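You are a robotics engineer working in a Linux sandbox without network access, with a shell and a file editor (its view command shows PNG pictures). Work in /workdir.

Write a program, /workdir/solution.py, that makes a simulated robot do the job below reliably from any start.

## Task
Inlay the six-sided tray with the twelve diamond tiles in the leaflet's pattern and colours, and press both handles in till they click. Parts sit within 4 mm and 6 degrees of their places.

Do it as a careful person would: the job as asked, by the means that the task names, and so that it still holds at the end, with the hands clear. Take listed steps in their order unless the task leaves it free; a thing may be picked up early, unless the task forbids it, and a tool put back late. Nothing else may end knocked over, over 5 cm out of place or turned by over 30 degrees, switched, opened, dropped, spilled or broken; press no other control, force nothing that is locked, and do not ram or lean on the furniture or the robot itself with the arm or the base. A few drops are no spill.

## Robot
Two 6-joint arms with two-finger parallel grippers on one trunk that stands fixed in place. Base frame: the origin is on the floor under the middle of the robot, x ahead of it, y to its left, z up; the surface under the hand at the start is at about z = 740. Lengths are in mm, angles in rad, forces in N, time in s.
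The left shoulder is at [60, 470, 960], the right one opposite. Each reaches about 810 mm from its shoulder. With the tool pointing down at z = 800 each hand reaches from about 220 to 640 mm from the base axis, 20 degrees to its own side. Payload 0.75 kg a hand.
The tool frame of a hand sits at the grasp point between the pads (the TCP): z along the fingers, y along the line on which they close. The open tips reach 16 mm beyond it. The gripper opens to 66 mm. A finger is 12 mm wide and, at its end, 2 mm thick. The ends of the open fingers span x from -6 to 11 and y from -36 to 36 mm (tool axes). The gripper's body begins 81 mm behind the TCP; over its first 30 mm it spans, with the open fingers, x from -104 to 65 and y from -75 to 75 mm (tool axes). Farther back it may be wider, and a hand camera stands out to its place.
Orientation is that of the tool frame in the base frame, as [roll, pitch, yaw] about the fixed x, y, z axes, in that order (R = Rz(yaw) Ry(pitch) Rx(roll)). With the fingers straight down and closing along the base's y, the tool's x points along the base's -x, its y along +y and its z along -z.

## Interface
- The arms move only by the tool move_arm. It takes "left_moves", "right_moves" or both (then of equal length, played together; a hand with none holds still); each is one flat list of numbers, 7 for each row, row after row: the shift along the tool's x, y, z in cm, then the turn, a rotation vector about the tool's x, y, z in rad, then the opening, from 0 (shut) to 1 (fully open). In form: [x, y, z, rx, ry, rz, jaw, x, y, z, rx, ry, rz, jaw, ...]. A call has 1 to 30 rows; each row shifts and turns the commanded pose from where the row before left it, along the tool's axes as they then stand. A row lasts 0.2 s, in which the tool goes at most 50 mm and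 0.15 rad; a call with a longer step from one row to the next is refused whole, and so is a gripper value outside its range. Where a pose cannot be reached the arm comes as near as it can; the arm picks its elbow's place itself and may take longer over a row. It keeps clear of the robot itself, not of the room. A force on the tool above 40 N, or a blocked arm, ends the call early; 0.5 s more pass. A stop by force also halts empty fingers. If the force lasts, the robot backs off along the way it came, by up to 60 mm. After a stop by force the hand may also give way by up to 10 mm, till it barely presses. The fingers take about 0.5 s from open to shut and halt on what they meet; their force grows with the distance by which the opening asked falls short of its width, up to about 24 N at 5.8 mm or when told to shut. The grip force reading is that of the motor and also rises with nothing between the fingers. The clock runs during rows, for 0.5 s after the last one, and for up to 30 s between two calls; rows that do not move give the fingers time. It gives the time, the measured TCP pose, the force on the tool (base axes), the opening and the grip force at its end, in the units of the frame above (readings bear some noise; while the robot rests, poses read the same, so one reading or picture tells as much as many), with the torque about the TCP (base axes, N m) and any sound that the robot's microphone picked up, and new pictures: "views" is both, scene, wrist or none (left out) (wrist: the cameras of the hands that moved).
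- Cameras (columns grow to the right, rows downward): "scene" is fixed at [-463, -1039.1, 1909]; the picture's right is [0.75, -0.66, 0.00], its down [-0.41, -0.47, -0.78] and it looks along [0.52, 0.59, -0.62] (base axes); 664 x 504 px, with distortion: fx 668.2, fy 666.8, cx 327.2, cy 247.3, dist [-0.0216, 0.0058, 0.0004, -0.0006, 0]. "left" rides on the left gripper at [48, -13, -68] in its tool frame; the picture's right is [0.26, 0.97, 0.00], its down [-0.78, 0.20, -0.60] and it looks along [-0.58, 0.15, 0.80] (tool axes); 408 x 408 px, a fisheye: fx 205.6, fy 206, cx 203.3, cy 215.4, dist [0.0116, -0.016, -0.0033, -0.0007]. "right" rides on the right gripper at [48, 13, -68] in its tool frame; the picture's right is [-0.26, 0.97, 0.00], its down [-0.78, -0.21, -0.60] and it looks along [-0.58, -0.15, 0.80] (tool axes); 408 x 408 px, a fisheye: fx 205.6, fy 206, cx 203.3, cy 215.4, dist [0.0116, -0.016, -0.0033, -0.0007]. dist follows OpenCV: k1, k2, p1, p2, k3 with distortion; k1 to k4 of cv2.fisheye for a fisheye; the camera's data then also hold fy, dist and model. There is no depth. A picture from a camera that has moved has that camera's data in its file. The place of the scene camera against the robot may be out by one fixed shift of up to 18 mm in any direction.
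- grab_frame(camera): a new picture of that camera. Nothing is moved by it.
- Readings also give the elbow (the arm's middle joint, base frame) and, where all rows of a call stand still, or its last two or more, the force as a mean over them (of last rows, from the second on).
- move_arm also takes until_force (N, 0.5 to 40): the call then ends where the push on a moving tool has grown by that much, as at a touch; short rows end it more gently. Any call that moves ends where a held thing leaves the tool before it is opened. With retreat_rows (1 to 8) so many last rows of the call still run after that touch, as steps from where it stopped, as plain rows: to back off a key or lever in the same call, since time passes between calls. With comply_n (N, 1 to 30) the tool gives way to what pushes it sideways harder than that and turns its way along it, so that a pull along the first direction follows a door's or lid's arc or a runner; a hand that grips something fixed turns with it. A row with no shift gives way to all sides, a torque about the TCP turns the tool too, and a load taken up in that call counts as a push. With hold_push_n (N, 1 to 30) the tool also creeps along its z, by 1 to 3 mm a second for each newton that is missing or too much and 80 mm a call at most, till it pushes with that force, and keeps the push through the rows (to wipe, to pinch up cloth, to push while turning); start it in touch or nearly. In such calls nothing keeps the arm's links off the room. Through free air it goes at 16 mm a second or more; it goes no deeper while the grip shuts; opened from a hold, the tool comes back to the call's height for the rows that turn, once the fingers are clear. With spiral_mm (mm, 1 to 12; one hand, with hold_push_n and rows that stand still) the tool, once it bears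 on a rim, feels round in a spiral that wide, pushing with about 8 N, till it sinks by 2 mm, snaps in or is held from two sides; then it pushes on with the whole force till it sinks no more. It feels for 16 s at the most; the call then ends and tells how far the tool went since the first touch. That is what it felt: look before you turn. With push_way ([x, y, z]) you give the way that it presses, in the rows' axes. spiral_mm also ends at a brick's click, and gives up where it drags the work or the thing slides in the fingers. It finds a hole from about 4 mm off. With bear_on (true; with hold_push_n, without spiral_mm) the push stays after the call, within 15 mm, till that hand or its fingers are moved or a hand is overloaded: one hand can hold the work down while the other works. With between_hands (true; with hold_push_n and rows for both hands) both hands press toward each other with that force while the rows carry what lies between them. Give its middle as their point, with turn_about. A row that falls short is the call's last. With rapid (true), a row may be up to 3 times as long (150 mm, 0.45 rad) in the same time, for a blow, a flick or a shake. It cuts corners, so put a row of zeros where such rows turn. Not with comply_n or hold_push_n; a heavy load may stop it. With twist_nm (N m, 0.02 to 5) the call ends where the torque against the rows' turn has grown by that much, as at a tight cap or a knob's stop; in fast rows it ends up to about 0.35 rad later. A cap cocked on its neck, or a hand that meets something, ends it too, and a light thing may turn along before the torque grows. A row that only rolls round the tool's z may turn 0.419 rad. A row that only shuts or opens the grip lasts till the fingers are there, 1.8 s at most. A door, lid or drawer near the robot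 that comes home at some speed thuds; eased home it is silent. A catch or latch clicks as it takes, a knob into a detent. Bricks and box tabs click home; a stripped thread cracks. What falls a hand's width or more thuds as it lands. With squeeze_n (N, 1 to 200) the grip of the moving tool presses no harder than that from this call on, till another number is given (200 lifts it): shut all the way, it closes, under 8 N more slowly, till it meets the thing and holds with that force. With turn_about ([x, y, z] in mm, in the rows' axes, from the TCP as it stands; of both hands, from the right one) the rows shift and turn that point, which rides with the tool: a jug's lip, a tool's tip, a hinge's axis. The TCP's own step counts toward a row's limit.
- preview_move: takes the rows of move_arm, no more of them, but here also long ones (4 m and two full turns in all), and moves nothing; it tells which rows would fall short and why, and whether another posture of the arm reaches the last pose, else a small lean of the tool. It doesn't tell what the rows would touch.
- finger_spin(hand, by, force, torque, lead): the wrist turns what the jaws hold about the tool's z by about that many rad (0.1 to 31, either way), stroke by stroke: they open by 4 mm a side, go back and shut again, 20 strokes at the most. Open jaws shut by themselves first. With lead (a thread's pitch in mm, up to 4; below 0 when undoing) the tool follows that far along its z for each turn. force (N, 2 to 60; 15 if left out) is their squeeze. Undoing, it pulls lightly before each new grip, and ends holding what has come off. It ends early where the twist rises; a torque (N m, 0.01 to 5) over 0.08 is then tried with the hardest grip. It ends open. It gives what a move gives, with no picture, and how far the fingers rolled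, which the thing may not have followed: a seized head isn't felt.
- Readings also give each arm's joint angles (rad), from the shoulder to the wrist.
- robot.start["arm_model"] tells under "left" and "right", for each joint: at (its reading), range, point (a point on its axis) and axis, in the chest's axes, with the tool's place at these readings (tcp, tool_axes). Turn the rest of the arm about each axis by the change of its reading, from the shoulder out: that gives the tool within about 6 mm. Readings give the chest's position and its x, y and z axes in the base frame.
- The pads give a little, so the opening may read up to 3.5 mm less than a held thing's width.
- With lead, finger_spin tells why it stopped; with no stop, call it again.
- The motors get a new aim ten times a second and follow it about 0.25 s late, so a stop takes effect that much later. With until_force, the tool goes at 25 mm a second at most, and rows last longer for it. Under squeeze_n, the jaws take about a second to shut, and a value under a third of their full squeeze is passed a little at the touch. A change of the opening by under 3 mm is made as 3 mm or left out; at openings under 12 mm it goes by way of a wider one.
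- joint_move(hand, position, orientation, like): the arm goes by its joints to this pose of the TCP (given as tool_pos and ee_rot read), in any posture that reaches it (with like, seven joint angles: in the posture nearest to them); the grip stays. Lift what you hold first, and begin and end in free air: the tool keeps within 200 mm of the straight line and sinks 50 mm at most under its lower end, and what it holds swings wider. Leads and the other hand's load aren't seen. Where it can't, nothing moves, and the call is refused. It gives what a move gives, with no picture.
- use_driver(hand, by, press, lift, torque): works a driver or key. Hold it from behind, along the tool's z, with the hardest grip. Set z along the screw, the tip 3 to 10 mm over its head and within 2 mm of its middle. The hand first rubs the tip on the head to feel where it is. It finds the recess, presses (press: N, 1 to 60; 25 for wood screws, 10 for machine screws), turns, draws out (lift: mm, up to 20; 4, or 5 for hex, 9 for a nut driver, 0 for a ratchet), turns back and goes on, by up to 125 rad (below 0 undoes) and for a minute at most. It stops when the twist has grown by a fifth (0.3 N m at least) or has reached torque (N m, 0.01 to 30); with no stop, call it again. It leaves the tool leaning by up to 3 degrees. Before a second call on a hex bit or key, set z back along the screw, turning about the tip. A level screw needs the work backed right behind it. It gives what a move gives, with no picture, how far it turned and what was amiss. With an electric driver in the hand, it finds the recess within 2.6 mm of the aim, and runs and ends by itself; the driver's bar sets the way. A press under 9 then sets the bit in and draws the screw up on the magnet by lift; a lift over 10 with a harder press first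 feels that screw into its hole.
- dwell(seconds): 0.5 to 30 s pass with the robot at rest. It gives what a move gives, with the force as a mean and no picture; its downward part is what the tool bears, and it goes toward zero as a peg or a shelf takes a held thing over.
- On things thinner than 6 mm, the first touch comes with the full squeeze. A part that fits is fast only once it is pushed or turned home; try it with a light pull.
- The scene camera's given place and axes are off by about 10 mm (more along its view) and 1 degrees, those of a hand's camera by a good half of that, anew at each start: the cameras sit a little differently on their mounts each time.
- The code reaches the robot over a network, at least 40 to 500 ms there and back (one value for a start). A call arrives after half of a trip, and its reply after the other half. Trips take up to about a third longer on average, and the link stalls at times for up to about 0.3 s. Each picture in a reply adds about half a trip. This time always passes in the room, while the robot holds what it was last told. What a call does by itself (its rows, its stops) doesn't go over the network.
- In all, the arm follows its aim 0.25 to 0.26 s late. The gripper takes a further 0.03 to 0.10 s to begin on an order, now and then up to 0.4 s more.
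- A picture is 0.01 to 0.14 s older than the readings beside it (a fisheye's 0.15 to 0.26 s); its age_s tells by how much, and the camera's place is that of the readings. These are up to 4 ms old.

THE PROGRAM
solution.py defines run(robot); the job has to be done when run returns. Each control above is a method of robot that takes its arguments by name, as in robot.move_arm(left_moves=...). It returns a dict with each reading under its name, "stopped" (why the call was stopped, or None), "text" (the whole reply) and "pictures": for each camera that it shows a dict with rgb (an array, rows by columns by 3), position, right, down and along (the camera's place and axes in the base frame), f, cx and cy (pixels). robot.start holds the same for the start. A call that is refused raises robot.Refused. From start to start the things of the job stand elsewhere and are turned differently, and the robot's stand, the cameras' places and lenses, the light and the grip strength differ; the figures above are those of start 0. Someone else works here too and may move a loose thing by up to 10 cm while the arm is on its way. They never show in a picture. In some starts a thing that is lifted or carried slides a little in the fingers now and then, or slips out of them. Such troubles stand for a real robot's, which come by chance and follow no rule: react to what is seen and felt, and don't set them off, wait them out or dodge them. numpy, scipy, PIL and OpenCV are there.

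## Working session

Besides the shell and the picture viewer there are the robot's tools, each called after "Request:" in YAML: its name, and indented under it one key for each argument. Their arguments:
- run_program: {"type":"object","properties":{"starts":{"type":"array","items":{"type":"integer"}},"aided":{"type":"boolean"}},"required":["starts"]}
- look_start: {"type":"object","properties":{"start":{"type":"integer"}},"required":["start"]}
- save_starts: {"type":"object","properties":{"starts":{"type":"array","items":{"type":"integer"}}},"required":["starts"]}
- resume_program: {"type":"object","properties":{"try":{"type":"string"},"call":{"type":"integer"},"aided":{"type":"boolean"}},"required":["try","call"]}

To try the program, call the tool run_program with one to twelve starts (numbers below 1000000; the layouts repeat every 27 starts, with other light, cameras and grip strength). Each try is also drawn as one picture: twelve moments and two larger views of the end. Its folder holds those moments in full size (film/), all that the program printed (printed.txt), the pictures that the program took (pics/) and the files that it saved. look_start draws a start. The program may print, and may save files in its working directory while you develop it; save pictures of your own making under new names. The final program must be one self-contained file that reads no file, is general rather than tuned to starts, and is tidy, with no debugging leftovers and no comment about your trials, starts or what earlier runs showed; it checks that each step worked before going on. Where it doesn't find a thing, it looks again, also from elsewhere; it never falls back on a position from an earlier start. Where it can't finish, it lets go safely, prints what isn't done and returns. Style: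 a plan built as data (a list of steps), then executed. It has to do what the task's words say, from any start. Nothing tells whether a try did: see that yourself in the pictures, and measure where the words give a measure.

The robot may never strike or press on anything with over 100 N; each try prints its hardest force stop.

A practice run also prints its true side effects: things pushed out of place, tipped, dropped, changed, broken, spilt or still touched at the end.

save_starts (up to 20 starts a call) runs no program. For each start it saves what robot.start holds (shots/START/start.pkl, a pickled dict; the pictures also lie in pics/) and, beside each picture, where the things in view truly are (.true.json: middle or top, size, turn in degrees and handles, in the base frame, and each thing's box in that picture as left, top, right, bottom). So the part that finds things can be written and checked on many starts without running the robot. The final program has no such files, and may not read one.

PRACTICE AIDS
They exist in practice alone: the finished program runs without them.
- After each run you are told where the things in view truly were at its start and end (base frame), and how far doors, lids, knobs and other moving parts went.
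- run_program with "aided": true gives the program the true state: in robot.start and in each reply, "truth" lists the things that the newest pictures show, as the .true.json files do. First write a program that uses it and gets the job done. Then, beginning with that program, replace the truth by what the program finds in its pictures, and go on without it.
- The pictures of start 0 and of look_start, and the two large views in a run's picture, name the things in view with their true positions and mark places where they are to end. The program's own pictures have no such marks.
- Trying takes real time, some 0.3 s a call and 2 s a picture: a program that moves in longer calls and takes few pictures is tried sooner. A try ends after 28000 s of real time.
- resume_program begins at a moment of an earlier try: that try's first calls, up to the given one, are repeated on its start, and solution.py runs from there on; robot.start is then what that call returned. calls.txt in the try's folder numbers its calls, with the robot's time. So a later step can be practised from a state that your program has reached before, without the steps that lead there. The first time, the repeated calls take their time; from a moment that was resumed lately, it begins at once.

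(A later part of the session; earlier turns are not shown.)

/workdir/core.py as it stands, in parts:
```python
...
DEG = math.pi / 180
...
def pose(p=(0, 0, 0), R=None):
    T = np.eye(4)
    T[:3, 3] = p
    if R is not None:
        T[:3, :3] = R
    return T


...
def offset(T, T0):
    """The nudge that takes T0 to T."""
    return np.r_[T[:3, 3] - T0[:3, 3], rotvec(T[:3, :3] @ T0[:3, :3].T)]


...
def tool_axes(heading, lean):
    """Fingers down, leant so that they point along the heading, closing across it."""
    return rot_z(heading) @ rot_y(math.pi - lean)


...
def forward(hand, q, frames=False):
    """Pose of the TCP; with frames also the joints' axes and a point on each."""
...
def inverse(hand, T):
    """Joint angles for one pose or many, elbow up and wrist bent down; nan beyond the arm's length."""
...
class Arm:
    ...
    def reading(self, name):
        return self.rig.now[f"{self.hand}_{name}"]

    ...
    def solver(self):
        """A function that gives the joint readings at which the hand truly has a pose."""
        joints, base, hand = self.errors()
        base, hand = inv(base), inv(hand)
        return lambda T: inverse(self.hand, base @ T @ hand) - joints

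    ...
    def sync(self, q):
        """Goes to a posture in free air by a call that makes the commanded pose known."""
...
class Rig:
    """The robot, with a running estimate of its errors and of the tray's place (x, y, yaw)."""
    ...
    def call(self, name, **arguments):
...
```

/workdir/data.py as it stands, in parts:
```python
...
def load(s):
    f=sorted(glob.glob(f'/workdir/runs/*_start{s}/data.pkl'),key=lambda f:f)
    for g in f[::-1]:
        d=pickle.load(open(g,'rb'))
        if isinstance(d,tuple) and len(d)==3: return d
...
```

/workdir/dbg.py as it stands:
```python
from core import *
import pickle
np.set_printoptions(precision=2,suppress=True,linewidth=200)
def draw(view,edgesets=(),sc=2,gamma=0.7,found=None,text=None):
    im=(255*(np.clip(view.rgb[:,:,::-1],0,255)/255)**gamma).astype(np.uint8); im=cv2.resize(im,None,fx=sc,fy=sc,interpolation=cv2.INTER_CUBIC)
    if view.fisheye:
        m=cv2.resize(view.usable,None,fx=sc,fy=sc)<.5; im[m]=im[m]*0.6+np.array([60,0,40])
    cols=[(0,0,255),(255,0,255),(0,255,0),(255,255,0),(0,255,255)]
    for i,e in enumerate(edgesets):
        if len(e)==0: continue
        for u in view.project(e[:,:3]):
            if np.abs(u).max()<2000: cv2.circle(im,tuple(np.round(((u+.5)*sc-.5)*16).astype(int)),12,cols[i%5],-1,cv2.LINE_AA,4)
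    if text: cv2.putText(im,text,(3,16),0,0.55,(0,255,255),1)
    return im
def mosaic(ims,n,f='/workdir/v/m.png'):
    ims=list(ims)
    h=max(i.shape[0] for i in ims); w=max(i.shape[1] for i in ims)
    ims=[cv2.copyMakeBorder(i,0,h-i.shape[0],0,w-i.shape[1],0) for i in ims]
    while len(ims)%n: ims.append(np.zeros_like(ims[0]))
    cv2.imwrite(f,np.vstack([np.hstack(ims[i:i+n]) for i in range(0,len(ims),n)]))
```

```bash
cd /workdir && python - <<'E'
import json
d=json.load(open('shots/20/pics/000_scene.true.json'))
print(type(d))
for x in (d if isinstance(d,list) else d.get('things',d)):
    if 'tile' not in x['name']: print(x)
E
sed -n 1,60p runs/011_start20/log.txt | cut -c1-170; tail -42 runs/011_start20/log.txt | cut -c1-170
```

```text
<class 'dict'>
{'name': 'brass handle', 'centre': [715.0, 317.0, 747.0], 'size': [14.0, 104.0, 46.0], 'yaw': -10.0, 'tilt': 91, 'foot_top_z': [739.0, 754.0], 'box': [94, 125, 141, 147]}
{'name': 'brass handle', 'centre': [610.0, -305.0, 781.0], 'size': [14.0, 104.0, 46.0], 'yaw': 0.0, 'tilt': 0, 'foot_top_z': [758.0, 803.0], 'box': [379, 108, 427, 127]}
{'name': 'six-sided tray', 'centre': [495.0, 25.0, 765.0], 'size': [273.0, 260.0, 20.0], 'yaw': -90.0, 'tilt': 0, 'foot_top_z': [755.0, 775.0], 'box': [197, 144, 332, 259]}
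{'name': 'inlay carrying board', 'centre': [475.0, 25.0, 753.0], 'size': [860.0, 350.0, 27.0], 'yaw': -90.0, 'tilt': 0, 'foot_top_z': [740.0, 767.0], 'box': [61, 98, 462, 333]}
0 > get_ready 
13  < fit_mount  = fit(-0.7,-0.6,-1.0 y0.3 t0.0) 301/306 
13  < spot_tray  = [(493.6,33.2,748.8 y-1.9 t1.2) 0.88] 
27  < fit_mount  = fit(-2.1,-1.2,7.6 y-0.0 t0.6) 292/306 
27  < spot_tray  = [(485.3,30.3,754.9 y3.6 t2.8) 0.77] 
27  > find_tray  R
32   < spot_tray  = [(493.5,28.2,753.6 y2.0 t1.9) 0.82] 
32    tray view6 457 470 [-2.  -8.6  1.3] [0.52 0.89 3.54]
32  < find_tray  = view6 
36   tray view7 233 238 [-3.5  1.4 -0.8] [0.   0.39 0.14]
36  > find_tray  L
46   < spot_tray  = [(496.9,34.5,749.9 y-2.5 t1.3) 0.86] 
46    tray view8 477 492 [-4.2  7.8 -4.7] [ 1.51 -0.63 -2.45]
46  < find_tray  = view8 
50   tray view9 324 330 [-1.6 -1.  -1.5] [ 0.08  0.27 -0.05]
50  < read_leaflet  = [(787.4,-80.3,738.4 y3.5 t0.0)  0.58] 
50 {30: 'green', 90: 'cream', 150: 'blue'} (498.0,24.5,755.0 y0.2 t0.0)
50 > survey 
55   tray view10 132 149 [ 1.  -0.2 -0.5] [0.13 0.09 0.02]
64   tray view12 425 436 [0.3 1.  0.4] [ 0.07 -0.24  0.14]
73   tray view13 103 112 [-0.8  0.4 -0. ] [0.04 0.1  0.02]
82   tray view15 378 391 [-0.6  0.1  0.2] [-0.02 -0.02 -0.12]
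82  > study  blue(478.7,24.4,755.0 y0.0 t0.0) [634.0, 445.4, 765.0] [view10 view11 view12 view13 view14 view15]
93   < locate  blue(478.7,24.4,755.0 y0.0 t0.0) [view16 view17 view11 view10] [636.0, 444.4, 765.0] = fit(635.7,445.2,766.1 y18.6 t1.1) 66/67 
93  < study  = True 
93  > study  green(478.7,24.4,755.0 y0.0 t0.0) [580.0, -400.6, 765.0] [view10 view11 view12 view13 view14 view15]
104   < locate  green(478.7,24.4,755.0 y0.0 t0.0) [view18 view19 view14 view13] [579.0, -401.6, 765.0] = fit(580.1,-404.1,769.7 y4.1 t2.8) 71/72 
104  < study  = True 
104  > study  brass(478.7,24.4,755.0 y0.0 t0.0) [625.0, -340.6, 765.0] [view10 view11 view12 view13 view14 view15]
111   < locate  brass(478.7,24.4,755.0 y0.0 t0.0) [view21 view20 view14 view13] [624.0, -272.6, 765.0] = fit(611.7,-308.1,800.4 y-88.0 t4.5) 84/133 
111  < study  = True 
111  > study  brass(478.7,24.4,755.0 y0.0 t0.0) [694.0, 337.4, 765.0] [view10 view11 view12 view13 view14 view15]
121   < locate  brass(478.7,24.4,755.0 y0.0 t0.0) [view22 view23 view11 view10] [690.0, 303.4, 765.0] = fit(702.5,319.2,746.1 y-99.4 t88.7) 137/182 
121  < study  = True 
121 THING blue(337.1,-365.2,767.0 y79.6 t0.0)
121 THING blue(354.1,-208.3,767.0 y87.3 t0.0)
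121 THING blue(441.5,256.3,767.0 y93.8 t0.0)
121 THING green(341.4,380.5,767.0 y6.8 t0.0)
121 THING green(524.3,421.3,767.0 y94.7 t0.0)
121 THING green(442.1,-208.1,767.0 y85.0 t0.0)
121 THING cream(353.2,257.0,767.0 y94.2 t0.0)
121 THING cream(450.9,377.0,767.0 y92.2 t0.0)
121 THING cream(563.5,-175.2,767.0 y89.8 t0.0)
121 THING cream(451.7,-328.5,767.0 y87.2 t0.0)
121 THING blue(635.7,445.2,766.1 y18.6 t1.1)
121 THING green(580.1,-404.1,769.7 y4.1 t2.8)
121 THING brass(611.7,-308.1,800.4 y-88.0 t4.5)
121 THING brass(702.5,319.2,746.1 y-99.4 t88.7)
121 > lay_tile  60
121  > fetch 
121   > pick  <0.52 blue(441.5,256.3,767.0 y93.8 t0.0) L w48/60 c0.07 tool-tilt15 ->(541.0,97.6,784.3 y-30.0 t0.0)>
129     refind view24 blue(440.0,257.2,767.4 y93.8 t0.7) True (72, 72) [-1.4  0.9  0.4] [-0.6 -0.2  0. ]
133     refind view25 blue(440.4,257.3,767.4 y93.8 t0.5) True (72, 72) [ 0.4  0.1 -0.1] [ 0.1  0.  -0. ]
137     go L (438.5,253.7,778.2 y-116.1 t14.6) miss [ 0.7 -0.2  0.4] [-0.1  0.   0.1] F [-0.3, -0.9, -0.5]
138    < set_jaw L 0 = 46.60 
141   < pick  = True 
141  < fetch  = <0.52 blue(440.4,257.3,767.4 y93.8 t0.5) L w48/60 c0.07 tool-tilt15 ->(541.0,97.6,784.3 y-30.0 t0.0)> 
141  < easiest_entry 60 [] = [(41.5,71.7,21.3 y150.0 t0.0) 2.32] 
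155   grip view26 shift(tool) [-1.3  0.8  0.4] turn [-1.6 -0.2  0.3] [(55, 57)] w 46.6
155   tray view26 156 182 [-0.4 -0.1  0.6] [-0.09  0.14 -0.11]
667   tray view76 169 252 [-0.4 -0.1  0.2] [ 0.    0.07 -0.16]
670   grip view77 shift(tool) [-0.  -0.   0.2] turn [-0.2 -0.1 -0.4] [(44, 53)] w 46.6
670   tray view77 151 240 [-0.   0.2 -0.1] [0.06 0.01 0.06]
675   go R (446.1,49.4,800.0 y179.9 t35.0) miss [-0.4  0.2 -0.6] [ 0.2  0.2 -0.1] F [-1.5, -1.6, -0.5]
677   go R (446.1,49.4,793.3 y179.9 t35.0) miss [-0.6 -2.  -1. ] [-0.5  0.3 -0.2] F [1.2, 1.3, 1.1]
679  < set_jaw R 55.60 = 55.80 
682  < set_jaw R 66.00 = 65.60 
683   tray view78 206 315 [-0.  -0.4  0.3] [-0.05  0.01 -0.09]
683   refind view78 blue(455.5,49.4,783.2 y148.6 t0.8) True (70, 72) [0.9 0.4 6.9] [ 0.3  0.7 -1.2]
683 > lay_tile  -150
683  > fetch 
683   > pick  <0.55 green(580.1,-404.1,769.7 y4.1 t2.8) R w48/60 c0.07 tool-tilt13 ->(455.8,-0.5,784.3 y29.9 t0.0)>
691     refind view79 green(578.4,-402.5,768.2 y3.6 t1.5) True (67, 72) [-1.7  1.6 -1.6] [-0.9 -1.2 -0.5]
694     refind view80 green(578.6,-402.4,767.9 y3.1 t0.2) True (67, 72) [ 0.1  0.1 -0.3] [ 0.5 -1.4 -0.4]
699     go R (575.1,-404.7,778.7 y-146.9 t15.0) miss [-1.1  0.2 -0.7] [-0.1  0.4  0.2] F [1.0, 0.1, 0.0]
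701    < set_jaw R 0 = 46.60 
703   < pick  = True 
703  < fetch  = <0.55 green(578.6,-402.4,767.9 y3.1 t0.2) R w48/60 c0.07 tool-tilt15 ->(455.8,-0.5,784.3 y29.9 t0.0)> 
703  < easiest_entry -150 [(-42.7,25.6,28.2 y148.8 t0.8) (-41.3,-70.9,23.7 y149.6 t1.0) (42.0,70.6,20.5 y-29.7 t0.2) (41.1,21.5,21.4 y-151.6 t1.6) (-41.6,73.1,20.2 y30.2 
712   grip view81 shift(tool) [-0.3 -0.5  0.2] turn [1.  0.5 0.1] [(53, 57)] w 46.6
712   tray view81 168 244 [-0.2  0.  -0.2] [-0.06  0.11 -0.05]
716   grip view82 shift(tool) [ 0.4 -0.3 -0.1] turn [-0.8 -0.8  0.1] [(52, 58)] w 46.6
716   tray view82 124 192 [ 0.  -0.1  0.2] [ 0.02 -0.01 -0.05]
726   go R (454.0,-1.8,801.9 y-120.3 t15.1) miss [-1.9 -1.  -3.7] [ 0.   0.4 -0.2] F [0.0, 0.4, -1.0]
728   go R (454.0,-1.8,794.0 y-120.3 t15.1) miss [-0.6 -0.9 -0.9] [-0.3  0.3 -0. ] F [-0.1, -1.4, 2.9]
730   go R (452.6,-4.0,794.0 y-120.3 t15.1) miss [-1.  -1.1  0.2] [-0.5  0.5 -0. ] F [4.7, 5.0, -1.4]
731  < set_jaw R 55.60 = 55.80 
735  < set_jaw R 66.00 = 65.60 
736   tray view83 164 268 [0.2 0.2 0.2] [ 0.03 -0.02 -0.04]
736   refind view83 green(454.9,-0.8,777.4 y28.8 t3.5) True (72, 72) [0.5 0.5 1.1] [-3.3 -1.1 -1. ]
742 FINAL 150 blue out,side,z [ 1.  -0.8  6.9] [ 0.3  0.7 -1.2]
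742 FINAL -120 blue out,side,z [-2.5 -0.3  2.4] [-1.  -0.2 -0.4]
742 FINAL 60 blue out,side,z [-2.3 -1.  -0.8] [ 0.2 -0.2  0.3]
742 FINAL 30 green out,side,z [-2.5 -1.9  0.1] [ 1.6 -0.2 -1.6]
742 FINAL 120 green out,side,z [-0.4 -0.5 -1.1] [0.  0.4 0.2]
742 FINAL -60 green out,side,z [-1.  -0.5 -0.9] [-0.4  0.1 -0.3]
742 FINAL 0 cream out,side,z [-1.4 -0.4 -0.4] [-0.3  0.2 -1.8]
742 FINAL 180 cream out,side,z [-1.  -0.7 -1. ] [-0.3  0.5 -0.5]
742 FINAL -90 cream out,side,z [-0.6 -0.8 -0.8] [-0.1 -0.2 -0.5]
742 FINAL 90 cream out,side,z [-0.6  0.9 -1.9] [ 0.2 -0.5 -0.2]
742 FINAL -30 blue out,side,z [ 0.3  0.4 -1.2] [0.6 0.1 0.3]
742 FINAL -150 green out,side,z [ 0.9 -0.2  1.1] [-3.3 -1.1 -1. ]
```

```bash
cd /workdir && cat an6.py; python - <<'E'
import pickle,numpy as np
np.set_printoptions(linewidth=200,suppress=True,precision=1,floatmode='fixed')
M=pickle.load(open('runs/011_start20/moves.pkl','rb'))
print(len(M))
f=lambda a:' '.join(f'{1000*x:5.1f}' for x in a)
for m in M:
    if 703<m['t']<731 or 150<m['t']<170: print(f"{m['t']:.0f} {m['hand'][0]} want {f(m['goal']-m['q0'])} | dcmd {f(m['sent']-m['sent0'])} | miss {f(m['q']-m['goal'])} | q-cmd {f(m['q']-m['sent'])}")
E
```

```text
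import pickle,glob,sys
from core import *
np.set_printoptions(precision=1,suppress=True,linewidth=220)
M=pickle.load(open('runs/012_start9/moves.pkl','rb'))
for m in M[28:85]:
    d=offset(forward(m['hand'],m['goal']),forward(m['hand'],m['q']))
    print(m['hand'][0],int(m['load']),'want',(m['goal']-m['q0'])*1e3,'rest-cmd',(m['q']-m['sent'])*1e3,'miss',(m['q']-m['goal'])*1e3,-d[:3])Traceback (most recent call last):
  File "<stdin>", line 3, in <module>
FileNotFoundError: [Errno 2] No such file or directory: 'runs/011_start20/moves.pkl'
```

```bash
cd /workdir && python - <<'E'
import pickle,numpy as np
from core import *
M=pickle.load(open('runs/012_start9/moves.pkl','rb'))
print(len(M))
f=lambda a:' '.join(f'{1000*x:5.1f}' for x in a)
n=0
for m in M[40:]:
    small=np.abs(m['goal']-m['q0']).max()<0.03
    d=offset(forward(m['hand'],m['q']),forward(m['hand'],m['goal']))
    if small and n<36:
        n+=1;print(f"{m['t']:.0f} {m['hand'][0]} want {f(m['goal']-m['q0'])} | dcmd {f(m['sent']-m['sent0'])} | miss {f(m['q']-m['goal'])} | {f(d[:3]/1000)}")
E
```

```text
152
168 r want  -3.8  29.5  -4.7  17.2  -7.9 -19.3 | dcmd  -3.4  30.6 -12.5  16.2  -8.6 -19.4 | miss   1.1  -1.9   3.1  -1.5   4.3  -2.0 |  -1.9  -0.3   0.1
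170 r want  -1.1  18.4  -2.6   7.9 -18.8  -9.0 | dcmd  -0.8  18.0  -1.4   7.6 -17.7  -9.5 | miss   0.0  -2.7   2.5  -1.1   1.5  -0.3 |  -0.7  -0.4   0.7
182 r want  -3.9   3.4  11.4  15.1 -17.8 -18.9 | dcmd  -4.4   4.4   9.0  15.1 -15.8 -17.2 | miss   1.8   3.6  -8.3  -5.1   0.9   5.9 |   0.6   1.1   0.5
184 r want  -1.7  -3.5   8.0   5.0  -0.8  -5.7 | dcmd  -1.3 -29.9   5.9   3.7   2.1  -4.2 | miss  -0.7  -3.8  21.7   2.3 -12.6  -1.1 |  -1.6  -2.0  -4.5
185 r want   0.8   4.0 -22.1  -2.5  12.8   1.3 | dcmd  10.8  28.3 -27.7  -5.8   2.8   6.4 | miss  -0.5  -5.3  -0.4   0.1  -3.5  -0.5 |   1.4   0.8   4.0
186 r want   0.6   5.5   0.1  -0.3   3.6   0.6 | dcmd  -4.8   3.3   5.4   1.8   2.7   0.1 | miss  -0.4  -3.5  -2.3   2.5   1.2  -1.7 |   0.6   0.7   3.2
188 r want   0.4   3.6   2.2  -2.5  -1.2   1.7 | dcmd   0.0   2.7   5.4  -2.0  -3.6   0.0 | miss  -0.4   2.4   0.9   4.6  -7.3  -1.7 |   0.4   0.7  -1.2
189 r want   0.4  -2.4  -1.0  -4.7   7.3   1.8 | dcmd   0.0 -29.7  -6.2  -3.5   2.7   0.1 | miss  -0.2   1.1  -3.3  -0.9   3.4  -1.7 |   0.2  -0.1   0.2
190 r want   0.3  11.7   6.2   3.1 -18.9  -1.8 | dcmd   0.0  40.5   8.4   6.8 -23.4  -3.6 | miss  -0.4  -2.6  -3.2   0.3  -7.4  -0.3 |   2.2   1.4   3.6
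192 r want  -5.6  -2.0  12.5   3.4   3.9  -8.0 | dcmd -11.2 -33.0   9.3   3.7   1.8 -13.8 | miss   2.5   1.8 -12.7  -1.0   2.9   1.4 |   0.6   2.7   3.3
211 l want  -0.1  18.5   1.6   4.1 -21.6  -1.7 | dcmd   3.9  18.8   1.5   3.6 -21.5   0.6 | miss   0.2  -1.2   1.6  -0.4  -4.6  -1.5 |   0.4  -0.1   0.1
233 l want  -0.1  10.6  -3.3  -1.1  -1.8  -5.6 | dcmd  -3.9  10.5  -3.2   1.0  -1.8  -9.9 | miss   0.5  -0.0   3.4  -1.2  -7.6   7.3 |   0.3  -0.2  -0.8
234 l want  -0.5   0.1  -3.5   1.3   7.6  -7.4 | dcmd  -0.1 -13.3  -2.6   0.1   9.5  -4.5 | miss   0.3   0.1  -6.0  -1.2  12.2   3.7 |  -0.4   0.2   1.4
236 l want  -0.4  -0.1   5.9   1.3 -12.2  -3.9 | dcmd  -0.1   0.1  19.7   0.1  -8.0  -2.9 | miss   0.8  -0.1   9.7  -1.3  -4.4   0.5 |  -1.4   1.9  -2.6
237 l want  -0.8   0.1  -9.8   1.4   4.5  -0.7 | dcmd  -4.1   0.1 -17.3   0.1   4.3   3.5 | miss   0.8  -0.2   3.1   0.3   3.1  -2.4 |  -0.8   1.5  -0.8
238 l want  -0.8   0.2  -3.1  -0.2  -3.1   2.4 | dcmd  -0.6   0.0  -1.9   0.1  -3.7  -0.1 | miss  -0.5   0.1  -0.8   0.5  -2.1  -2.8 |   0.3  -0.6   0.2
240 l want   0.4  14.3   4.3  -0.8 -15.8   3.4 | dcmd   4.3  27.7  16.7  -0.3 -17.0   4.6 | miss  -0.5  -3.7   7.3  -2.5  -3.3  -3.2 |  -1.3   0.5  -0.0
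241 l want  -4.8  -3.9   7.5   2.9  -4.1  -2.1 | dcmd  -9.3 -34.3  14.9   2.3  -7.4  -9.3 | miss   4.4  -3.4   8.3   0.4 -10.2   0.2 |   1.7   1.8  -0.4
256 l want  -3.6  18.0   3.6  -1.0 -24.7  -3.4 | dcmd  -2.2  18.5   2.9  -2.7 -23.6  -4.3 | miss  -2.5  -2.1   3.1   1.8  -0.3   1.5 |  -1.0   0.2   0.2
272 l want  -0.4  11.1  -8.3   2.9 -16.1   1.9 | dcmd  -0.8   9.8 -10.9   6.2 -15.2  -2.7 | miss   0.6   2.1   6.7  -0.8   3.0  -1.5 |  -2.1   1.7  -3.9
274 l want  -0.6  -2.2  -6.5   0.8  -3.3   1.4 | dcmd  -4.7 -28.4  -3.8  -1.6  -2.5  -0.2 | miss   0.4   2.2  -2.4   0.5   2.3   0.2 |   0.0   0.3  -0.7
275 l want  -0.4   8.5   5.5  -2.0 -15.9   2.6 | dcmd   4.4  37.0  16.9  -3.6 -15.3   2.8 | miss  -1.1  -5.0  17.7  -1.6 -12.1   0.1 |  -1.7   0.4  -2.2
302 l want  -0.0  17.5   3.7   2.5 -18.8  -2.0 | dcmd   0.0  16.9   3.3   1.9 -18.5   0.4 | miss  -0.4  -0.5  -0.4   4.3   4.2   0.1 |  -0.4   0.7   0.3
317 l want   1.1  16.2  -0.4  -2.4 -16.0   2.4 | dcmd  10.8  40.5  -5.2  -1.4 -15.9   6.6 | miss  -1.2  -5.8   1.1   3.8  -3.2  -2.0 |   0.9  -0.8   2.7
318 l want   1.1  -3.0  15.8  -3.7  -5.0   2.0 | dcmd  -0.1 -34.2  23.1   0.1  -8.2   0.0 | miss   0.6  -7.1   5.8   0.3  -7.6   2.9 |   0.7  -0.1   2.1
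334 l want  -0.2  15.7   7.9  -9.8 -19.3   8.8 | dcmd   5.1  16.4  17.7  -7.6 -19.2  11.1 | miss   0.1   0.1  -4.1   9.8   5.0  -9.2 |   0.6   1.0   0.5
347 l want  -2.0   7.9  -3.9  -5.1  -7.1  -3.6 | dcmd -10.6   9.6 -14.2  -2.6  -8.9  -9.0 | miss   0.3   1.2  -3.2  -2.0   1.9   2.6 |   0.2  -0.4   0.3
348 l want  -0.3  10.4   6.7   1.0 -16.9  -1.1 | dcmd   4.7  10.7  15.0   2.8 -16.4   2.9 | miss   0.2  -1.4  -6.5  -2.3  -2.1  -1.3 |   1.5  -2.1   3.2
350 l want  -5.1   4.7  -0.0   3.8   4.9  -4.4 | dcmd  -9.8   3.3 -11.3   3.8   8.9  -8.5 | miss   2.4  -1.5   2.2   1.0   0.4  -4.8 |   0.9   1.4   0.2
385 l want   3.5   4.3  10.5  -4.1 -13.2   3.1 | dcmd   3.0   5.4   7.4  -5.0 -12.1  10.0 | miss  -0.9  -1.0  -1.3  -1.1  -1.0   0.5 |   0.1  -1.0   1.0
387 l want   0.9   1.1   1.1   1.0   1.1  -0.2 | dcmd   0.7   0.8  -6.2   1.8   3.7  -3.6 | miss   1.2   5.5  -1.4  -1.8   3.0   1.6 |  -0.6   1.0  -2.9
388 l want  -1.2  -5.4   1.4   1.8  -3.0  -1.5 | dcmd  -8.2 -29.2   7.0   1.1  -2.7   0.1 | miss   0.3   5.4  -3.4  -1.0  -3.1   1.6 |   0.5  -0.5  -2.1
389 l want  -0.3  -5.4   3.3   1.0   3.2  -1.5 | dcmd   3.6  -3.2   2.5  -0.3   8.0   0.1 | miss   0.4   4.0  -1.4   2.5   1.0   1.3 |   0.1   0.8  -1.9
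390 l want  -0.4  -4.0   1.4  -2.6  -1.0  -1.2 | dcmd  -0.0  -3.0   1.0  -1.1  -3.2   0.1 | miss   0.4  -4.8   5.4   2.2   0.2   1.4 |  -0.2   1.0   1.2
391 l want  -0.4   4.9  -5.5  -2.2  -0.2  -1.2 | dcmd  -0.0  31.0 -18.3  -1.6   0.1   0.2 | miss  -0.0  -1.5  -4.0   0.5   3.9   1.5 |   0.6  -0.3   2.1
393 l want   0.0   9.8   6.5   0.1 -14.6  -2.7 | dcmd  -0.0   9.2  17.4   1.3 -13.2  -1.2 | miss   0.3  -4.3   7.1  -5.6  -4.9   2.5 |  -0.9  -0.4   0.4
```

```bash
cd /workdir && ls runs; for f in an1.py an2.py an3.py an4.py an5.py; do echo "== $f"; head -c 900 $f; echo; done; cat runs/012_start9/calls.txt | sed -n 100,112p | cut -c1-260
```

```text
002_start1
004_start9
005_start1
006_start7
007_start13
007_start20
007_start6
008_start0
008_start7
009_start20
010_start13
010_start29
010_start30
010_start31
010_start35
010_start37
010_start39
010_start42
010_start43
010_start50
010_start52
010_start6
011_start20
012_start10
012_start9
== an1.py
from core import *
import pickle
np.set_printoptions(precision=1,suppress=True,linewidth=200)
def loads(h,q):
    T,ax,pt=forward(h,q,True)
    c=[(pt[1]+pt[2])/2,(pt[2]+pt[3])/2,pt[3]+80*T[:3,2]-15*T[:3,0]]; m=[.8,.8,.9]; first=[2,3,6]
    t=np.zeros(6)
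    for ci,mi,f in zip(c,m,first): t[:f]+=(np.cross(ci-pt[:f],[0,0,-9.81*mi])*ax[:f]).sum(1)/1000
    return t
if __name__=='__main__':
  for i,(run,h) in enumerate(itertools.product(['007_start20','007_start6','007_start13'],HANDS)):
    D=[d for d in pickle.load(open(f'runs/{run}/data.pkl','rb')) if d[0]==h]
    qc=np.array([d[2] for d in D]); q=np.array([(d[3]+d[4])/2 for d in D]); e=(q-qc)*1000; dq=np.r_[np.zeros((1,6)),np.diff(qc,axis=0)]
    tau=np.array([loads(h,a) for a in q]); m=np.array([d[1] in 'ab' for d in D])
    print(run,h, 'pose-vs-joint noise',np.std([(d[3]-d[4])*1000 for d in D],axis=0))
    for j in range(6):
        
== an2.py
from dbg import *
from scipy.optimize import least_squares
from lib import loadlog,rpy
# nominal mounts
M={}
for h in HANDS:
    Ts=[]
    for run in ['007_start20','007_start6','007_start13']:
        for d in pickle.load(open(f'runs/{run}/data.pkl','rb')):
            if d[0]==h and d[5]: Ts.append((inv(forward(h,d[3]))@View(d[5]).read,inv(forward(h,d[4]))@View(d[5]).read))
    M[h]=Ts[0][0]; 
    o=np.array([[offset(a,M[h]),offset(b,M[h])] for a,b in Ts]); M[h]=nudged(M[h],o.mean((0,1)))
    print(h,M[h][:3,3],rotvec(M[h][:3,:3]).round(4).tolist(),'vs joints',o[:,0].std(0)*[1,1,1,1e3,1e3,1e3],'vs pose',o[:,1].std(0)*[1,1,1,1e3,1e3,1e3])
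pickle.dump(M,open('v/mount.pkl','wb'))
D=pickle.load(open(f'runs/007_start20/data.pkl','rb')); v=View(D[0][5])
obs=[(66,-1,0,(134,162)),(66,1,0,(272.5,195.5)),(33,-1,0,(170,170)),(33,1,0,(241,187.5)),(66,-1,1,(132,182)),(66,1,1,(263.5,212)),(33,-1,1,(
== an3.py
from dbg import *
from scipy.optimize import least_squares
M=pickle.load(open('v/mount.pkl','rb'))
def fedges(g,w):
    E=[]
    for s in (1,-1):
        A=np.array([g[0]/2,w/2+g[1],16]); B=np.array([-g[0]/2,w/2+g[2],16+g[3]]); m=[1,s,1]
        E+=[edge(A*m,B*m,[0,0,1],step=1,spacing=.8,trim=2), edge(B*m,(B+40*np.array([g[4],g[5],-1]))*m,[0,-s,0],step=1,spacing=2),
            edge(A*m,(A+22*np.array([g[6],g[7],-1]))*m,[1,s*.5,0],step=1,spacing=1.5)]
    return edge_table(E)
g=np.array([10.3,0,0,0,-.36,.1,.15,.6])
sets=[]
for run in ['007_start20','007_start6','007_start13']:
    D=pickle.load(open(f'runs/{run}/data.pkl','rb'))
    for h in HANDS:
        J=[d for d in D if d[1]=='jaw' and d[0]==h][:3]; vs=[(View(d[5]),d[6]) for d in J]
        v=vs[0][0]; v.T=M[h]
        best=max((fit_edges([v],fedges(g,66),np.eye(4),spread(8,.7),[12,6,3,2],start=pose([a,b,0])) for a in(-7,0,7) for b 
== an4.py
from dbg import *
M=pickle.load(open('v/mount.pkl','rb')); F=pickle.load(open('v/fing.pkl','rb'))
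TR={'007_start20':(495,25),'007_start6':(495,-25),'007_start13':(495,75)}
def mk(d,mount):
    v=View(d[5])
    for part in both_fingers(FINGER_END,d[6])+both_fingers(FINGER_ROOT,d[6]): v.cover(part,mount)
    v.usable[345:]=0
    return v
if __name__=='__main__':
  out=[];ims=[];i=0
  for run in TR:
    D=pickle.load(open(f'runs/{run}/data.pkl','rb')); tray=flat_pose(*TR[run],755,0)
    for h in HANDS:
        mount=inv(nudged(np.eye(4),F[i][1]))@M[h]; i+=1
        for k,d in enumerate([d for d in D if d[0]==h and d[5]]):
            v=mk(d,mount); q=(d[3]+d[4])/2; v.T=forward(h,q)@mount
            if d[1]=='jaw':
                if i in(1,6) and k in (0,1,3): ims.append(draw(v,[],1.5))
                continue
            f=max((fit_edges([v],TRAY_EDGES,tray,spread(10,4),[20,12,6,3,2,2],l
== an5.py
from dbg import *
from an4 import mk
from an1 import loads
import sys
C=pickle.load(open('v/cams.pkl','rb'))
def basis(h,q,which):
    T=forward(h,q); J=jacobian(h,q); R=T[:3,:3]; cols=[];sig=[];nm=[]
    def add(B,s,n):
        for k in range(B.shape[1]): cols.append(B[:,k]); sig.append(s); nm.append(n+str(k))
    Z=np.zeros((3,3))
    if 'j' in which: add(J,.03,'j')
    if 'o' in which: add(np.vstack([Z,J[3:,3:]]),.05,'o')
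    if 't' in which: add(np.vstack([R,Z]),3,'tp'); add(np.vstack([Z,R]),.01,'tr')
    if 'b' in which: add(np.vstack([np.eye(3),Z]),3,'bp')
    if 'r' in which: add(np.vstack([Z,np.eye(3)]),.04,'br')
    if 'f' in which: add((J*(loads(h,q)-[0,8,3.7,0,0,0]))[:,1:5],.02,'f')
    if 's' in which: add(J*(q-[SIDE[h]*-.7,.7,1.2,0,1.1,0]),.02,'s')
    return np.array(cols).T,np.array(sig),nm
def solve(cs,which,verbose=False):
    rows=[]
    for c in cs:
        T=c['T']@in
100 196.2 s move_arm
101 197.0 s move_arm
102 204.0 s move_arm
103 204.8 s move_arm
104 205.6 s move_arm
105 207.5 s move_arm
106 208.3 s move_arm
107 210.0 s move_arm
108 211.4 s move_arm
109 213.1 s move_arm
110 215.3 s move_arm
111 220.3 s move_arm
112 226.9 s move_arm
```

```bash
cd /workdir && cat > solution.py <<'E'
import sys; sys.path.insert(0,'/workdir')
from dev import *
def run(robot):
    rig=Rig(robot); out=[]
    for arm in rig.arms: arm.sync(arm.solver()(pose((340,470*arm.side,980),tool_axes(0,0))))
    arm=rig.arms[0]
    def rec(tag): out.append((tag,arm.q.copy(),np.array(arm.reading('tool_pos')),np.array(arm.reading('wrist_force'))))
    for name,P in (('far',(500,60,930)),('near',(400,250,930))):
        arm.sync(arm.solver()(pose(P,tool_axes(-40*DEG,0))))
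        def mv(rows,tag,**k):
            rig.call('move_arm',left_moves=np.ravel([[*(np.array(r)/10),0,0,0,1] for r in rows]).tolist(),**k); rec(name+' '+tag)
        mv([(0,0,5)]*4,'init')
        for i in range(10): mv([(0,0,1)],'1mm')
        for i in range(10): mv([(0,0,0.01)],'tiny')
        for i in range(6): mv([(0,0,0)],'still')
        for i in range(10): mv([(0,0,0.25)]*8+[(0,0,0)],'2mm/8rows')
        for i in range(10): mv([(0,0,2)],'2mm until',until_force=20)
        for i in range(12): mv([(0,0,-5)]*4+[(0,0,4)]*5,'cycle')
        for i in range(12): mv([(0,0,-5)]*4+[(0,0,4)]*4+[(0,0,2),(0,0,1),(0,0,.5),(0,0,.25),(0,0,.25),(0,0,0)],'cycle slow')
    pickle.dump(out,open('data.pkl','wb'))
E
```

```text
(no output)
```

Request:
run_program:
  starts: [20]
  aided: true

```text
start 20: the program crashed; ended at 4 s after 2 calls; force stops 0; side effects: none; picture: runs/013_start20/film.png
truly, at the start (base frame, mm): cream diamond tile middle [350.0, 257.0, 761.0], turned -86.0 degrees; cream diamond tile middle [560.0, -173.0, 761.0], turned -90.0 degrees; cream diamond tile middle [448.0, 377.0, 761.0], turned -88.0 degrees; cream diamond tile middle [448.0, -327.0, 761.0], turned -93.0 degrees; green diamond tile middle [438.0, -207.0, 761.0], turned -95.0 degrees; green diamond tile middle [522.0, 421.0, 761.0], turned 94.0 degrees; green diamond tile middle [576.0, -400.0, 761.0], turned 3.0 degrees; green diamond tile middle [339.0, 380.0, 761.0], turned 7.0 degrees; blue diamond tile middle [633.0, 446.0, 761.0], turned 18.0 degrees; blue diamond tile middle [350.0, -207.0, 761.0], turned -93.0 degrees; blue diamond tile middle [438.0, 257.0, 761.0], turned -86.0 degrees; blue diamond tile middle [333.0, -364.0, 761.0], turned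 -100.0 degrees; brass handle middle [715.0, 317.0, 747.0], turned -10.0 degrees; brass handle middle [610.0, -305.0, 781.0], turned 0.0 degrees; six-sided tray middle [495.0, 25.0, 765.0], turned -90.0 degrees; inlay carrying board middle [475.0, 25.0, 753.0], turned -90.0 degrees
truly, at the end (base frame, mm): cream diamond tile middle [350.0, 257.0, 761.0], turned -86.0 degrees; cream diamond tile middle [560.0, -173.0, 761.0], turned -90.0 degrees; cream diamond tile middle [448.0, 377.0, 761.0], turned -88.0 degrees; cream diamond tile middle [448.0, -327.0, 761.0], turned -93.0 degrees; green diamond tile middle [438.0, -207.0, 761.0], turned -95.0 degrees; green diamond tile middle [522.0, 421.0, 761.0], turned 94.0 degrees; green diamond tile middle [576.0, -400.0, 761.0], turned 3.0 degrees; green diamond tile middle [339.0, 380.0, 761.0], turned 7.0 degrees; blue diamond tile middle [633.0, 446.0, 761.0], turned 18.0 degrees; blue diamond tile middle [350.0, -207.0, 761.0], turned -93.0 degrees; blue diamond tile middle [438.0, 257.0, 761.0], turned -86.0 degrees; blue diamond tile middle [333.0, -364.0, 761.0], turned -100.0 degrees; brass handle middle [715.0, 317.0, 747.0], turned -10.0 degrees; brass handle middle [610.0, -305.0, 781.0], turned 0.0 degrees
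  r = _umath_linalg.det(a, signature=signature)
Traceback (most recent call last):
  File "solution.py", line 9, in run
    arm.sync(arm.solver()(pose(P,tool_axes(-40*DEG,0))))
    ~~~~~~~~^^^^^^^^^^^^^^^^^^^^^^^^^^^^^^^^^^^^^^^^^^^^
  File "/workdir/core.py", line 776, in sync
    orientation=Rotation.from_matrix(T[:3, :3]).as_euler("xyz").tolist(),
                ~~~~~~~~~~~~~~~~~~~~^^^^^^^^^^^
  File "scipy/spatial/transform/_rotation.pyx", line 1159, in scipy.spatial.transform._rotation.Rotation.from_matrix
numpy.linalg.LinAlgError: SVD did not converge
```

```bash
cd /workdir && sed -i "s/(('far',(500,60,930)),('near',(400,250,930)))/(('far',(500,60,890)),('near',(400,250,900)))/; s/tool_axes(-40\*DEG,0)/tool_axes(-40*DEG,15*DEG)/" solution.py && python -c "
from core import *
for P in ((500,60,890),(400,250,900)): print(inverse('left',pose(P,tool_axes(-40*DEG,15*DEG))))"
```

```text
[-0.75500371  0.78028746  0.95156757  0.01613     1.14839112 -0.06155116]
[-0.5562571   0.12882353  1.99238148 -0.05304614  0.76180478  0.17550263]
```

Request:
run_program:
  starts: [20]
  aided: true

```text
start 20: the program ran to its end; ended at 302 s after 146 calls; force stops 0; side effects: none; picture: runs/014_start20/film.png
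truly, at the start (base frame, mm): cream diamond tile middle [350.0, 257.0, 761.0], turned -86.0 degrees; cream diamond tile middle [560.0, -173.0, 761.0], turned -90.0 degrees; cream diamond tile middle [448.0, 377.0, 761.0], turned -88.0 degrees; cream diamond tile middle [448.0, -327.0, 761.0], turned -93.0 degrees; green diamond tile middle [438.0, -207.0, 761.0], turned -95.0 degrees; green diamond tile middle [522.0, 421.0, 761.0], turned 94.0 degrees; green diamond tile middle [576.0, -400.0, 761.0], turned 3.0 degrees; green diamond tile middle [339.0, 380.0, 761.0], turned 7.0 degrees; blue diamond tile middle [633.0, 446.0, 761.0], turned 18.0 degrees; blue diamond tile middle [350.0, -207.0, 761.0], turned -93.0 degrees; blue diamond tile middle [438.0, 257.0, 761.0], turned -86.0 degrees; blue diamond tile middle [333.0, -364.0, 761.0], turned -100.0 degrees; brass handle middle [715.0, 317.0, 747.0], turned -10.0 degrees; brass handle middle [610.0, -305.0, 781.0], turned 0.0 degrees; six-sided tray middle [495.0, 25.0, 765.0], turned -90.0 degrees; inlay carrying board middle [475.0, 25.0, 753.0], turned -90.0 degrees
truly, at the end (base frame, mm): cream diamond tile middle [350.0, 257.0, 761.0], turned -86.0 degrees; cream diamond tile middle [560.0, -173.0, 761.0], turned -90.0 degrees; cream diamond tile middle [448.0, 377.0, 761.0], turned -88.0 degrees; cream diamond tile middle [448.0, -327.0, 761.0], turned -93.0 degrees; green diamond tile middle [438.0, -207.0, 761.0], turned -95.0 degrees; green diamond tile middle [522.0, 421.0, 761.0], turned 94.0 degrees; green diamond tile middle [576.0, -400.0, 761.0], turned 3.0 degrees; green diamond tile middle [339.0, 380.0, 761.0], turned 7.0 degrees; blue diamond tile middle [633.0, 446.0, 761.0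], turned 18.0 degrees; blue diamond tile middle [350.0, -207.0, 761.0], turned -93.0 degrees; blue diamond tile middle [438.0, 257.0, 761.0], turned -86.0 degrees; blue diamond tile middle [333.0, -364.0, 761.0], turned -100.0 degrees; brass handle middle [715.0, 317.0, 747.0], turned -10.0 degrees; brass handle middle [610.0, -305.0, 781.0], turned 0.0 degrees; six-sided tray middle [495.0, 25.0, 765.0], turned -90.0 degrees; inlay carrying board middle [475.0, 25.0, 753.0], turned -90.0 degrees
```

```bash
cd /workdir && cat > an7.py <<'E'
import pickle,sys,glob,numpy as np
from core import *
np.set_printoptions(precision=1,suppress=True,linewidth=220)
D=pickle.load(open(glob.glob(f'runs/{sys.argv[1]}*')[0]+'/data.pkl','rb'))
tags=list(dict.fromkeys(d[0] for d in D))
for tag in tags:
    idx=[i for i,d in enumerate(D) if d[0]==tag]
    if idx[0]==0 or len(idx)<2: continue
    R=forward('left',D[idx[0]][1])[:3,:3]
    P=np.array([(forward('left',D[i][1])[:3,3]-forward('left',D[idx[0]-1][1])[:3,3])@R for i in idx])
    Q=np.array([D[i][1]-D[idx[0]-1][1] for i in idx])*1000
    print(tag)
    for k in range(3): print('  ','xyz'[k],P[:,k])
    if len(sys.argv)>2:
        for k in (0,1,2,4): print('   q',k+1,Q[:,k])
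E
python an7.py 014
```

```text
far 1mm
   x [-1.2 -1.6 -2.6 -2.6 -2.5 -1.7 -2.3 -2.3 -2.5 -2.2]
   y [-0.1 -0.2 -0.3 -0.3 -0.4 -0.2 -0.2 -0.2 -0.3 -0.2]
   z [0.7 0.9 1.9 1.9 2.6 5.2 5.3 5.8 6.9 7.8]
far tiny
   x [ 0.   0.  -0.2 -0.2 -0.3 -0.2 -0.2 -0.2 -0.2 -0.2]
   y [-0.  -0.  -0.1 -0.1 -0.1 -0.2 -0.1 -0.1 -0.2 -0.2]
   z [0.  0.1 0.1 0.3 0.6 0.7 0.7 0.8 0.8 0.8]
far still
   x [-0.2 -0.2 -0.2 -0.2 -0.2 -0.2]
   y [-0.  -0.   0.1  0.1  0.1  0. ]
   z [0.4 0.4 0.5 0.5 0.6 0.6]
far 2mm/8rows
   x [ 0.7  0.5  0.5  0.  -0.2  0.4  0.3  0.   0.7  0.7]
   y [-0.1 -0.   0.  -0.1 -0.2 -0.  -0.1 -0.  -0.1 -0.2]
   z [ 3.3  3.2  6.   7.2  7.6  9.3 10.1 12.4 14.4 15.8]
far 2mm until
   x [ 1.  -0.5  0.4  0.1  0.7  0.1 -0.5  0.8  0.  -0.3]
   y [ 0.1  0.1  0.  -0.  -0.  -0.  -0.   0.1 -0.1 -0.2]
   z [ 3.3  4.5  7.1  7.9 10.6 13.1 14.1 17.4 18.8 20.6]
far cycle
   x [ 0.2  0.8  1.4  1.1  1.1  1.8 -0.1  1.1  0.9  1.4  1.1  0.7]
   y [0.  0.1 0.2 0.2 0.2 0.7 0.7 0.6 0.7 0.7 0.7 0.7]
   z [-0.4  0.3  0.6 -0.1  0.3  0.2 -0.9  0.1  0.4  0.2 -0.1 -0.3]
far cycle slow
   x [-0.2 -0.9 -0.6 -0.1 -0.6 -0.2  0.1  0.3 -1.4 -0.5  0.  -0.4]
   y [-0.  -0.1 -0.   0.  -0.   0.   0.   0.   0.   0.  -0.  -0. ]
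   z [ 1.   1.3  0.7 -0.6  0.5  0.4 -0.2 -0.4 -0.9 -0.5 -0.3 -1.2]
near 1mm
   x [ 0.   0.1  0.2 -0.1  0.5  1.2  1.3  1.6  1.6  1.9]
   y [-0.   0.   0.4  0.6  0.5  0.4  0.5  0.7  0.6  0.7]
   z [ 1.3  2.2  2.6  4.3  5.5  7.5  7.6  9.7 10.2 11.9]
near tiny
   x [-0.  -0.  -0.   0.   0.   0.   0.   0.   0.   0.1]
   y [0. 0. 0. 0. 0. 0. 0. 0. 0. 0.]
   z [0.4 0.4 0.5 0.5 0.5 0.5 0.5 0.5 0.6 0.6]
near still
   x [-0.   0.   0.1  0.1  0.1  0.1]
   y [ 0.  0. -0. -0. -0. -0.]
   z [0.2 0.2 0.3 0.3 0.3 0.5]
near 2mm/8rows
   x [-0.3 -0.4 -0.4 -1.  -1.  -0.3 -0.5  0.2 -0.1  0. ]
   y [ 0.1  0.1  0.2  0.4  0.2  0.2  0.3  0.2  0.  -0.1]
   z [ 0.   1.4  3.4  4.7  6.1  7.8 10.1 11.6 13.3 14.3]
near 2mm until
   x [-0.2 -0.4  0.5  0.5  0.9  1.   0.4  0.9  0.9  1.1]
   y [0.2 0.3 0.3 0.3 0.1 0.4 0.5 0.5 0.5 0.5]
   z [ 1.7  3.3  6.   7.8 10.6 12.4 14.6 16.4 18.1 20.8]
near cycle
   x [ 0.5 -0.1  0.4 -0.  -0.7  0.3 -0.9 -0.  -0.1 -0.5  0.  -0.6]
   y [-0.2  0.1 -0.1 -0.2 -0.1 -0.3 -0.1 -0.2 -0.6 -0.6 -0.7 -0.8]
   z [ 0.  -0.5  0.  -0.   0.5  0.4 -0.8 -0.1  0.5 -1.4 -0.1 -0.7]
near cycle slow
   x [ 0.1  0.4 -0.2  0.1 -0.3  0.1  0.   0.1  0.2  0.  -0.6  0.5]
   y [ 0.   0.  -0.1 -0.  -0.  -0.1 -0.  -0.   0.2 -0.1 -0.1  0. ]
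   z [ 0.5  0.5 -0.2 -0.2  0.  -0.2 -0.7 -0.2  0.3 -0.3 -1.1 -0.8]
```

```bash
cd /workdir && cat > solution.py <<'E'
import sys; sys.path.insert(0,'/workdir')
from dev import *
def run(robot):
    rig=Rig(robot); out=[]
    for arm in rig.arms: arm.sync(arm.solver()(pose((340,470*arm.side,980),tool_axes(0,0))))
    arm=rig.arms[0]
    def rec(tag): out.append((tag,arm.q.copy(),np.array(arm.reading('tool_pos')),np.array(arm.reading('wrist_force'))))
    for name,P in (('near',(400,250,940)),):
        arm.sync(arm.solver()(pose(P,tool_axes(-40*DEG,15*DEG))))
        def mv(rows,tag,**k):
            rig.call('move_arm',left_moves=np.ravel([[*(np.array(r[:3])/10),*(list(r[3:])+[0,0,0])[:3],1] for r in rows]).tolist(),**k); rec(name+' '+tag)
        mv([(0,0,5)]*4,'init'); open('text.txt','w').write(rig.now['text'])
        for s in (0.02,0.04,0.06,0.14,0.16,0.25,0.34):
            for i in range(5): mv([(0,0,s)]*25,f'{s}x25')
        mv([(0,0,-20)]*6,'up')
        mv([(0,0,0,0,0,0.02)]*3,'initr')
        for s in (0.0002,0.0004,0.0006,0.0014,0.004,0.006):
            for i in range(3): mv([(0,0,0,0,0,s)]*25,f'rot {s}x25')
    pickle.dump(out,open('data.pkl','wb'))
E
cat >> an7.py <<'E'
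    if 'rot' in tag: print('   q6',Q[:,5])
E
```

```text
(no output)
```

Request:
run_program:
  starts: [20]
  aided: true

```text
start 20: the program ran to its end; ended at 326 s after 59 calls; force stops 0; side effects: none; picture: runs/015_start20/film.png
truly, at the start (base frame, mm): cream diamond tile middle [350.0, 257.0, 761.0], turned -86.0 degrees; cream diamond tile middle [560.0, -173.0, 761.0], turned -90.0 degrees; cream diamond tile middle [448.0, 377.0, 761.0], turned -88.0 degrees; cream diamond tile middle [448.0, -327.0, 761.0], turned -93.0 degrees; green diamond tile middle [438.0, -207.0, 761.0], turned -95.0 degrees; green diamond tile middle [522.0, 421.0, 761.0], turned 94.0 degrees; green diamond tile middle [576.0, -400.0, 761.0], turned 3.0 degrees; green diamond tile middle [339.0, 380.0, 761.0], turned 7.0 degrees; blue diamond tile middle [633.0, 446.0, 761.0], turned 18.0 degrees; blue diamond tile middle [350.0, -207.0, 761.0], turned -93.0 degrees; blue diamond tile middle [438.0, 257.0, 761.0], turned -86.0 degrees; blue diamond tile middle [333.0, -364.0, 761.0], turned -100.0 degrees; brass handle middle [715.0, 317.0, 747.0], turned -10.0 degrees; brass handle middle [610.0, -305.0, 781.0], turned 0.0 degrees; six-sided tray middle [495.0, 25.0, 765.0], turned -90.0 degrees; inlay carrying board middle [475.0, 25.0, 753.0], turned -90.0 degrees
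truly, at the end (base frame, mm): cream diamond tile middle [350.0, 257.0, 761.0], turned -86.0 degrees; cream diamond tile middle [560.0, -173.0, 761.0], turned -90.0 degrees; cream diamond tile middle [448.0, -327.0, 761.0], turned -93.0 degrees; green diamond tile middle [438.0, -207.0, 761.0], turned -95.0 degrees; green diamond tile middle [522.0, 421.0, 761.0], turned 94.0 degrees; green diamond tile middle [576.0, -400.0, 761.0], turned 3.0 degrees; green diamond tile middle [339.0, 380.0, 761.0], turned 7.0 degrees; blue diamond tile middle [633.0, 446.0, 761.0], turned 18.0 degrees; blue diamond tile middle [350.0, -207.0, 761.0], turned -93.0 degrees; blue diamond tile middle [438.0, 257.0, 761.0], turned -86.0 degrees; blue diamond tile middle [333.0, -364.0, 761.0], turned -100.0 degrees; brass handle middle [715.0, 317.0, 747.0], turned -10.0 degrees; brass handle middle [610.0, -305.0, 781.0], turned 0.0 degrees; six-sided tray middle [495.0, 25.0, 765.0], turned -90.0 degrees; inlay carrying board middle [475.0, 25.0, 753.0], turned -90.0 degrees
```

```bash
cd /workdir && python an7.py 015; cat runs/015*/text.txt | cut -c1-300
```

```text
near 0.02x25
   x [0.5 1.  1.1 1.3 1.5]
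   y [-0.1 -0.2 -0.3 -0.9 -1. ]
   z [0.9 1.7 1.9 2.6 2.7]
near 0.04x25
   x [0.  0.2 0.2 0.1 0.2]
   y [-0.1 -0.1 -0.1 -0.1 -0.1]
   z [0.1 0.1 0.2 0.6 0.6]
near 0.06x25
   x [-0.5 -1.2 -1.9 -1.9 -1.4]
   y [ 0.   0.2 -0.2 -0.  -0.1]
   z [ 0.2  1.8  4.3  6.9 10.2]
near 0.14x25
   x [-0.2  0.3 -0.4 -0.1  0. ]
   y [0.3 0.3 0.4 0.4 0.2]
   z [ 2.5  5.   7.   9.3 12.3]
near 0.16x25
   x [-0.6 -0.3  0.1  0.2 -0. ]
   y [0.  0.2 0.3 0.4 0.2]
   z [ 4.4  9.9 14.9 19.4 25. ]
near 0.25x25
   x [0.2 0.2 1.  1.1 1.7]
   y [-0.1 -0.   0.2  0.  -0.1]
   z [ 4.2  9.5 14.7 20.1 25.9]
near 0.34x25
   x [0.2 0.3 1.  1.2 1.5]
   y [-0.   0.2 -0.1  0.2  0.4]
   z [ 7.1 15.1 21.8 30.  38.3]
near rot 0.0002x25
   x [-0.3 -1.1 -2.1]
   y [0.8 1.3 1.8]
   z [-1.6 -2.1 -2.9]
   q6 [-0.4 18.  17.7]
near rot 0.0004x25
   x [ 0.7 -0.2  0. ]
   y [-0.4 -0.2 -0.1]
   z [-0.4 -1.2 -1.4]
   q6 [10.  24.1 31. ]
near rot 0.0006x25
   x [-0.1 -1.3 -0.5]
   y [0.2 0.3 1.6]
   z [-0.2 -0.7 -0.7]
   q6 [ 9.2 28.3 29.5]
near rot 0.0014x25
   x [-0.7 -0.2 -0.9]
   y [-0.8 -0.3 -0.8]
   z [-0.  -0.3 -0.3]
   q6 [ 40.5  71.6 111.7]
near rot 0.004x25
   x [1.2 0.7 0.4]
   y [ 0.1  0.9 -0.2]
   z [-0.  -0.1 -0.3]
   q6 [ 99.6 192.  301.6]
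near rot 0.006x25
   x [ 0.7  0.6 -0.1]
   y [1.1 0.6 0.5]
   z [-0.2 -0.4 -0.5]
   q6 [136.5 285.8 440.3]
clock: 7.5
left_tool_pos: [409.3, 245.5, 929.5]
left_ee_rot: [3.14, 0.281, 2.45]
left_wrist_force: [-0.5, 0.4, 1.4]
left_moment: [0.02, 0.06, 0.03]
left_width: 66.0
left_grasp_force: 0.1
left_joint angles: [0.555, 0.103, 0.0, 1.918, 0.047, 0.841, -0.162]
left_elbow: [137.1, 423.0, 1252.1]
right_tool_pos: [346.0, -470.6, 982.7]
right_ee_rot: [-3.142, 0.014, 3.14]
right_wrist_force: [3.6, -1.2, 0.7]
right_moment: [0.01, 0.05, 0.05]
right_width: 66.0
right_grasp_force: 0.1
right_joint angles: [-0.002, -0.213, 0.0, 2.065, 0.0, 1.276, 0.0]
right_elbow: [55.1, -470.2, 1266.1]
left joints allow a turn about the tool's z of: [2.793, -3.142]
chest position: [0.0, -0.2, 960.0]
chest axes: [[1.0, 0.0, 0.0], [0.0, 1.0, 0.0], [0.0, 0.0, 1.0]]
```

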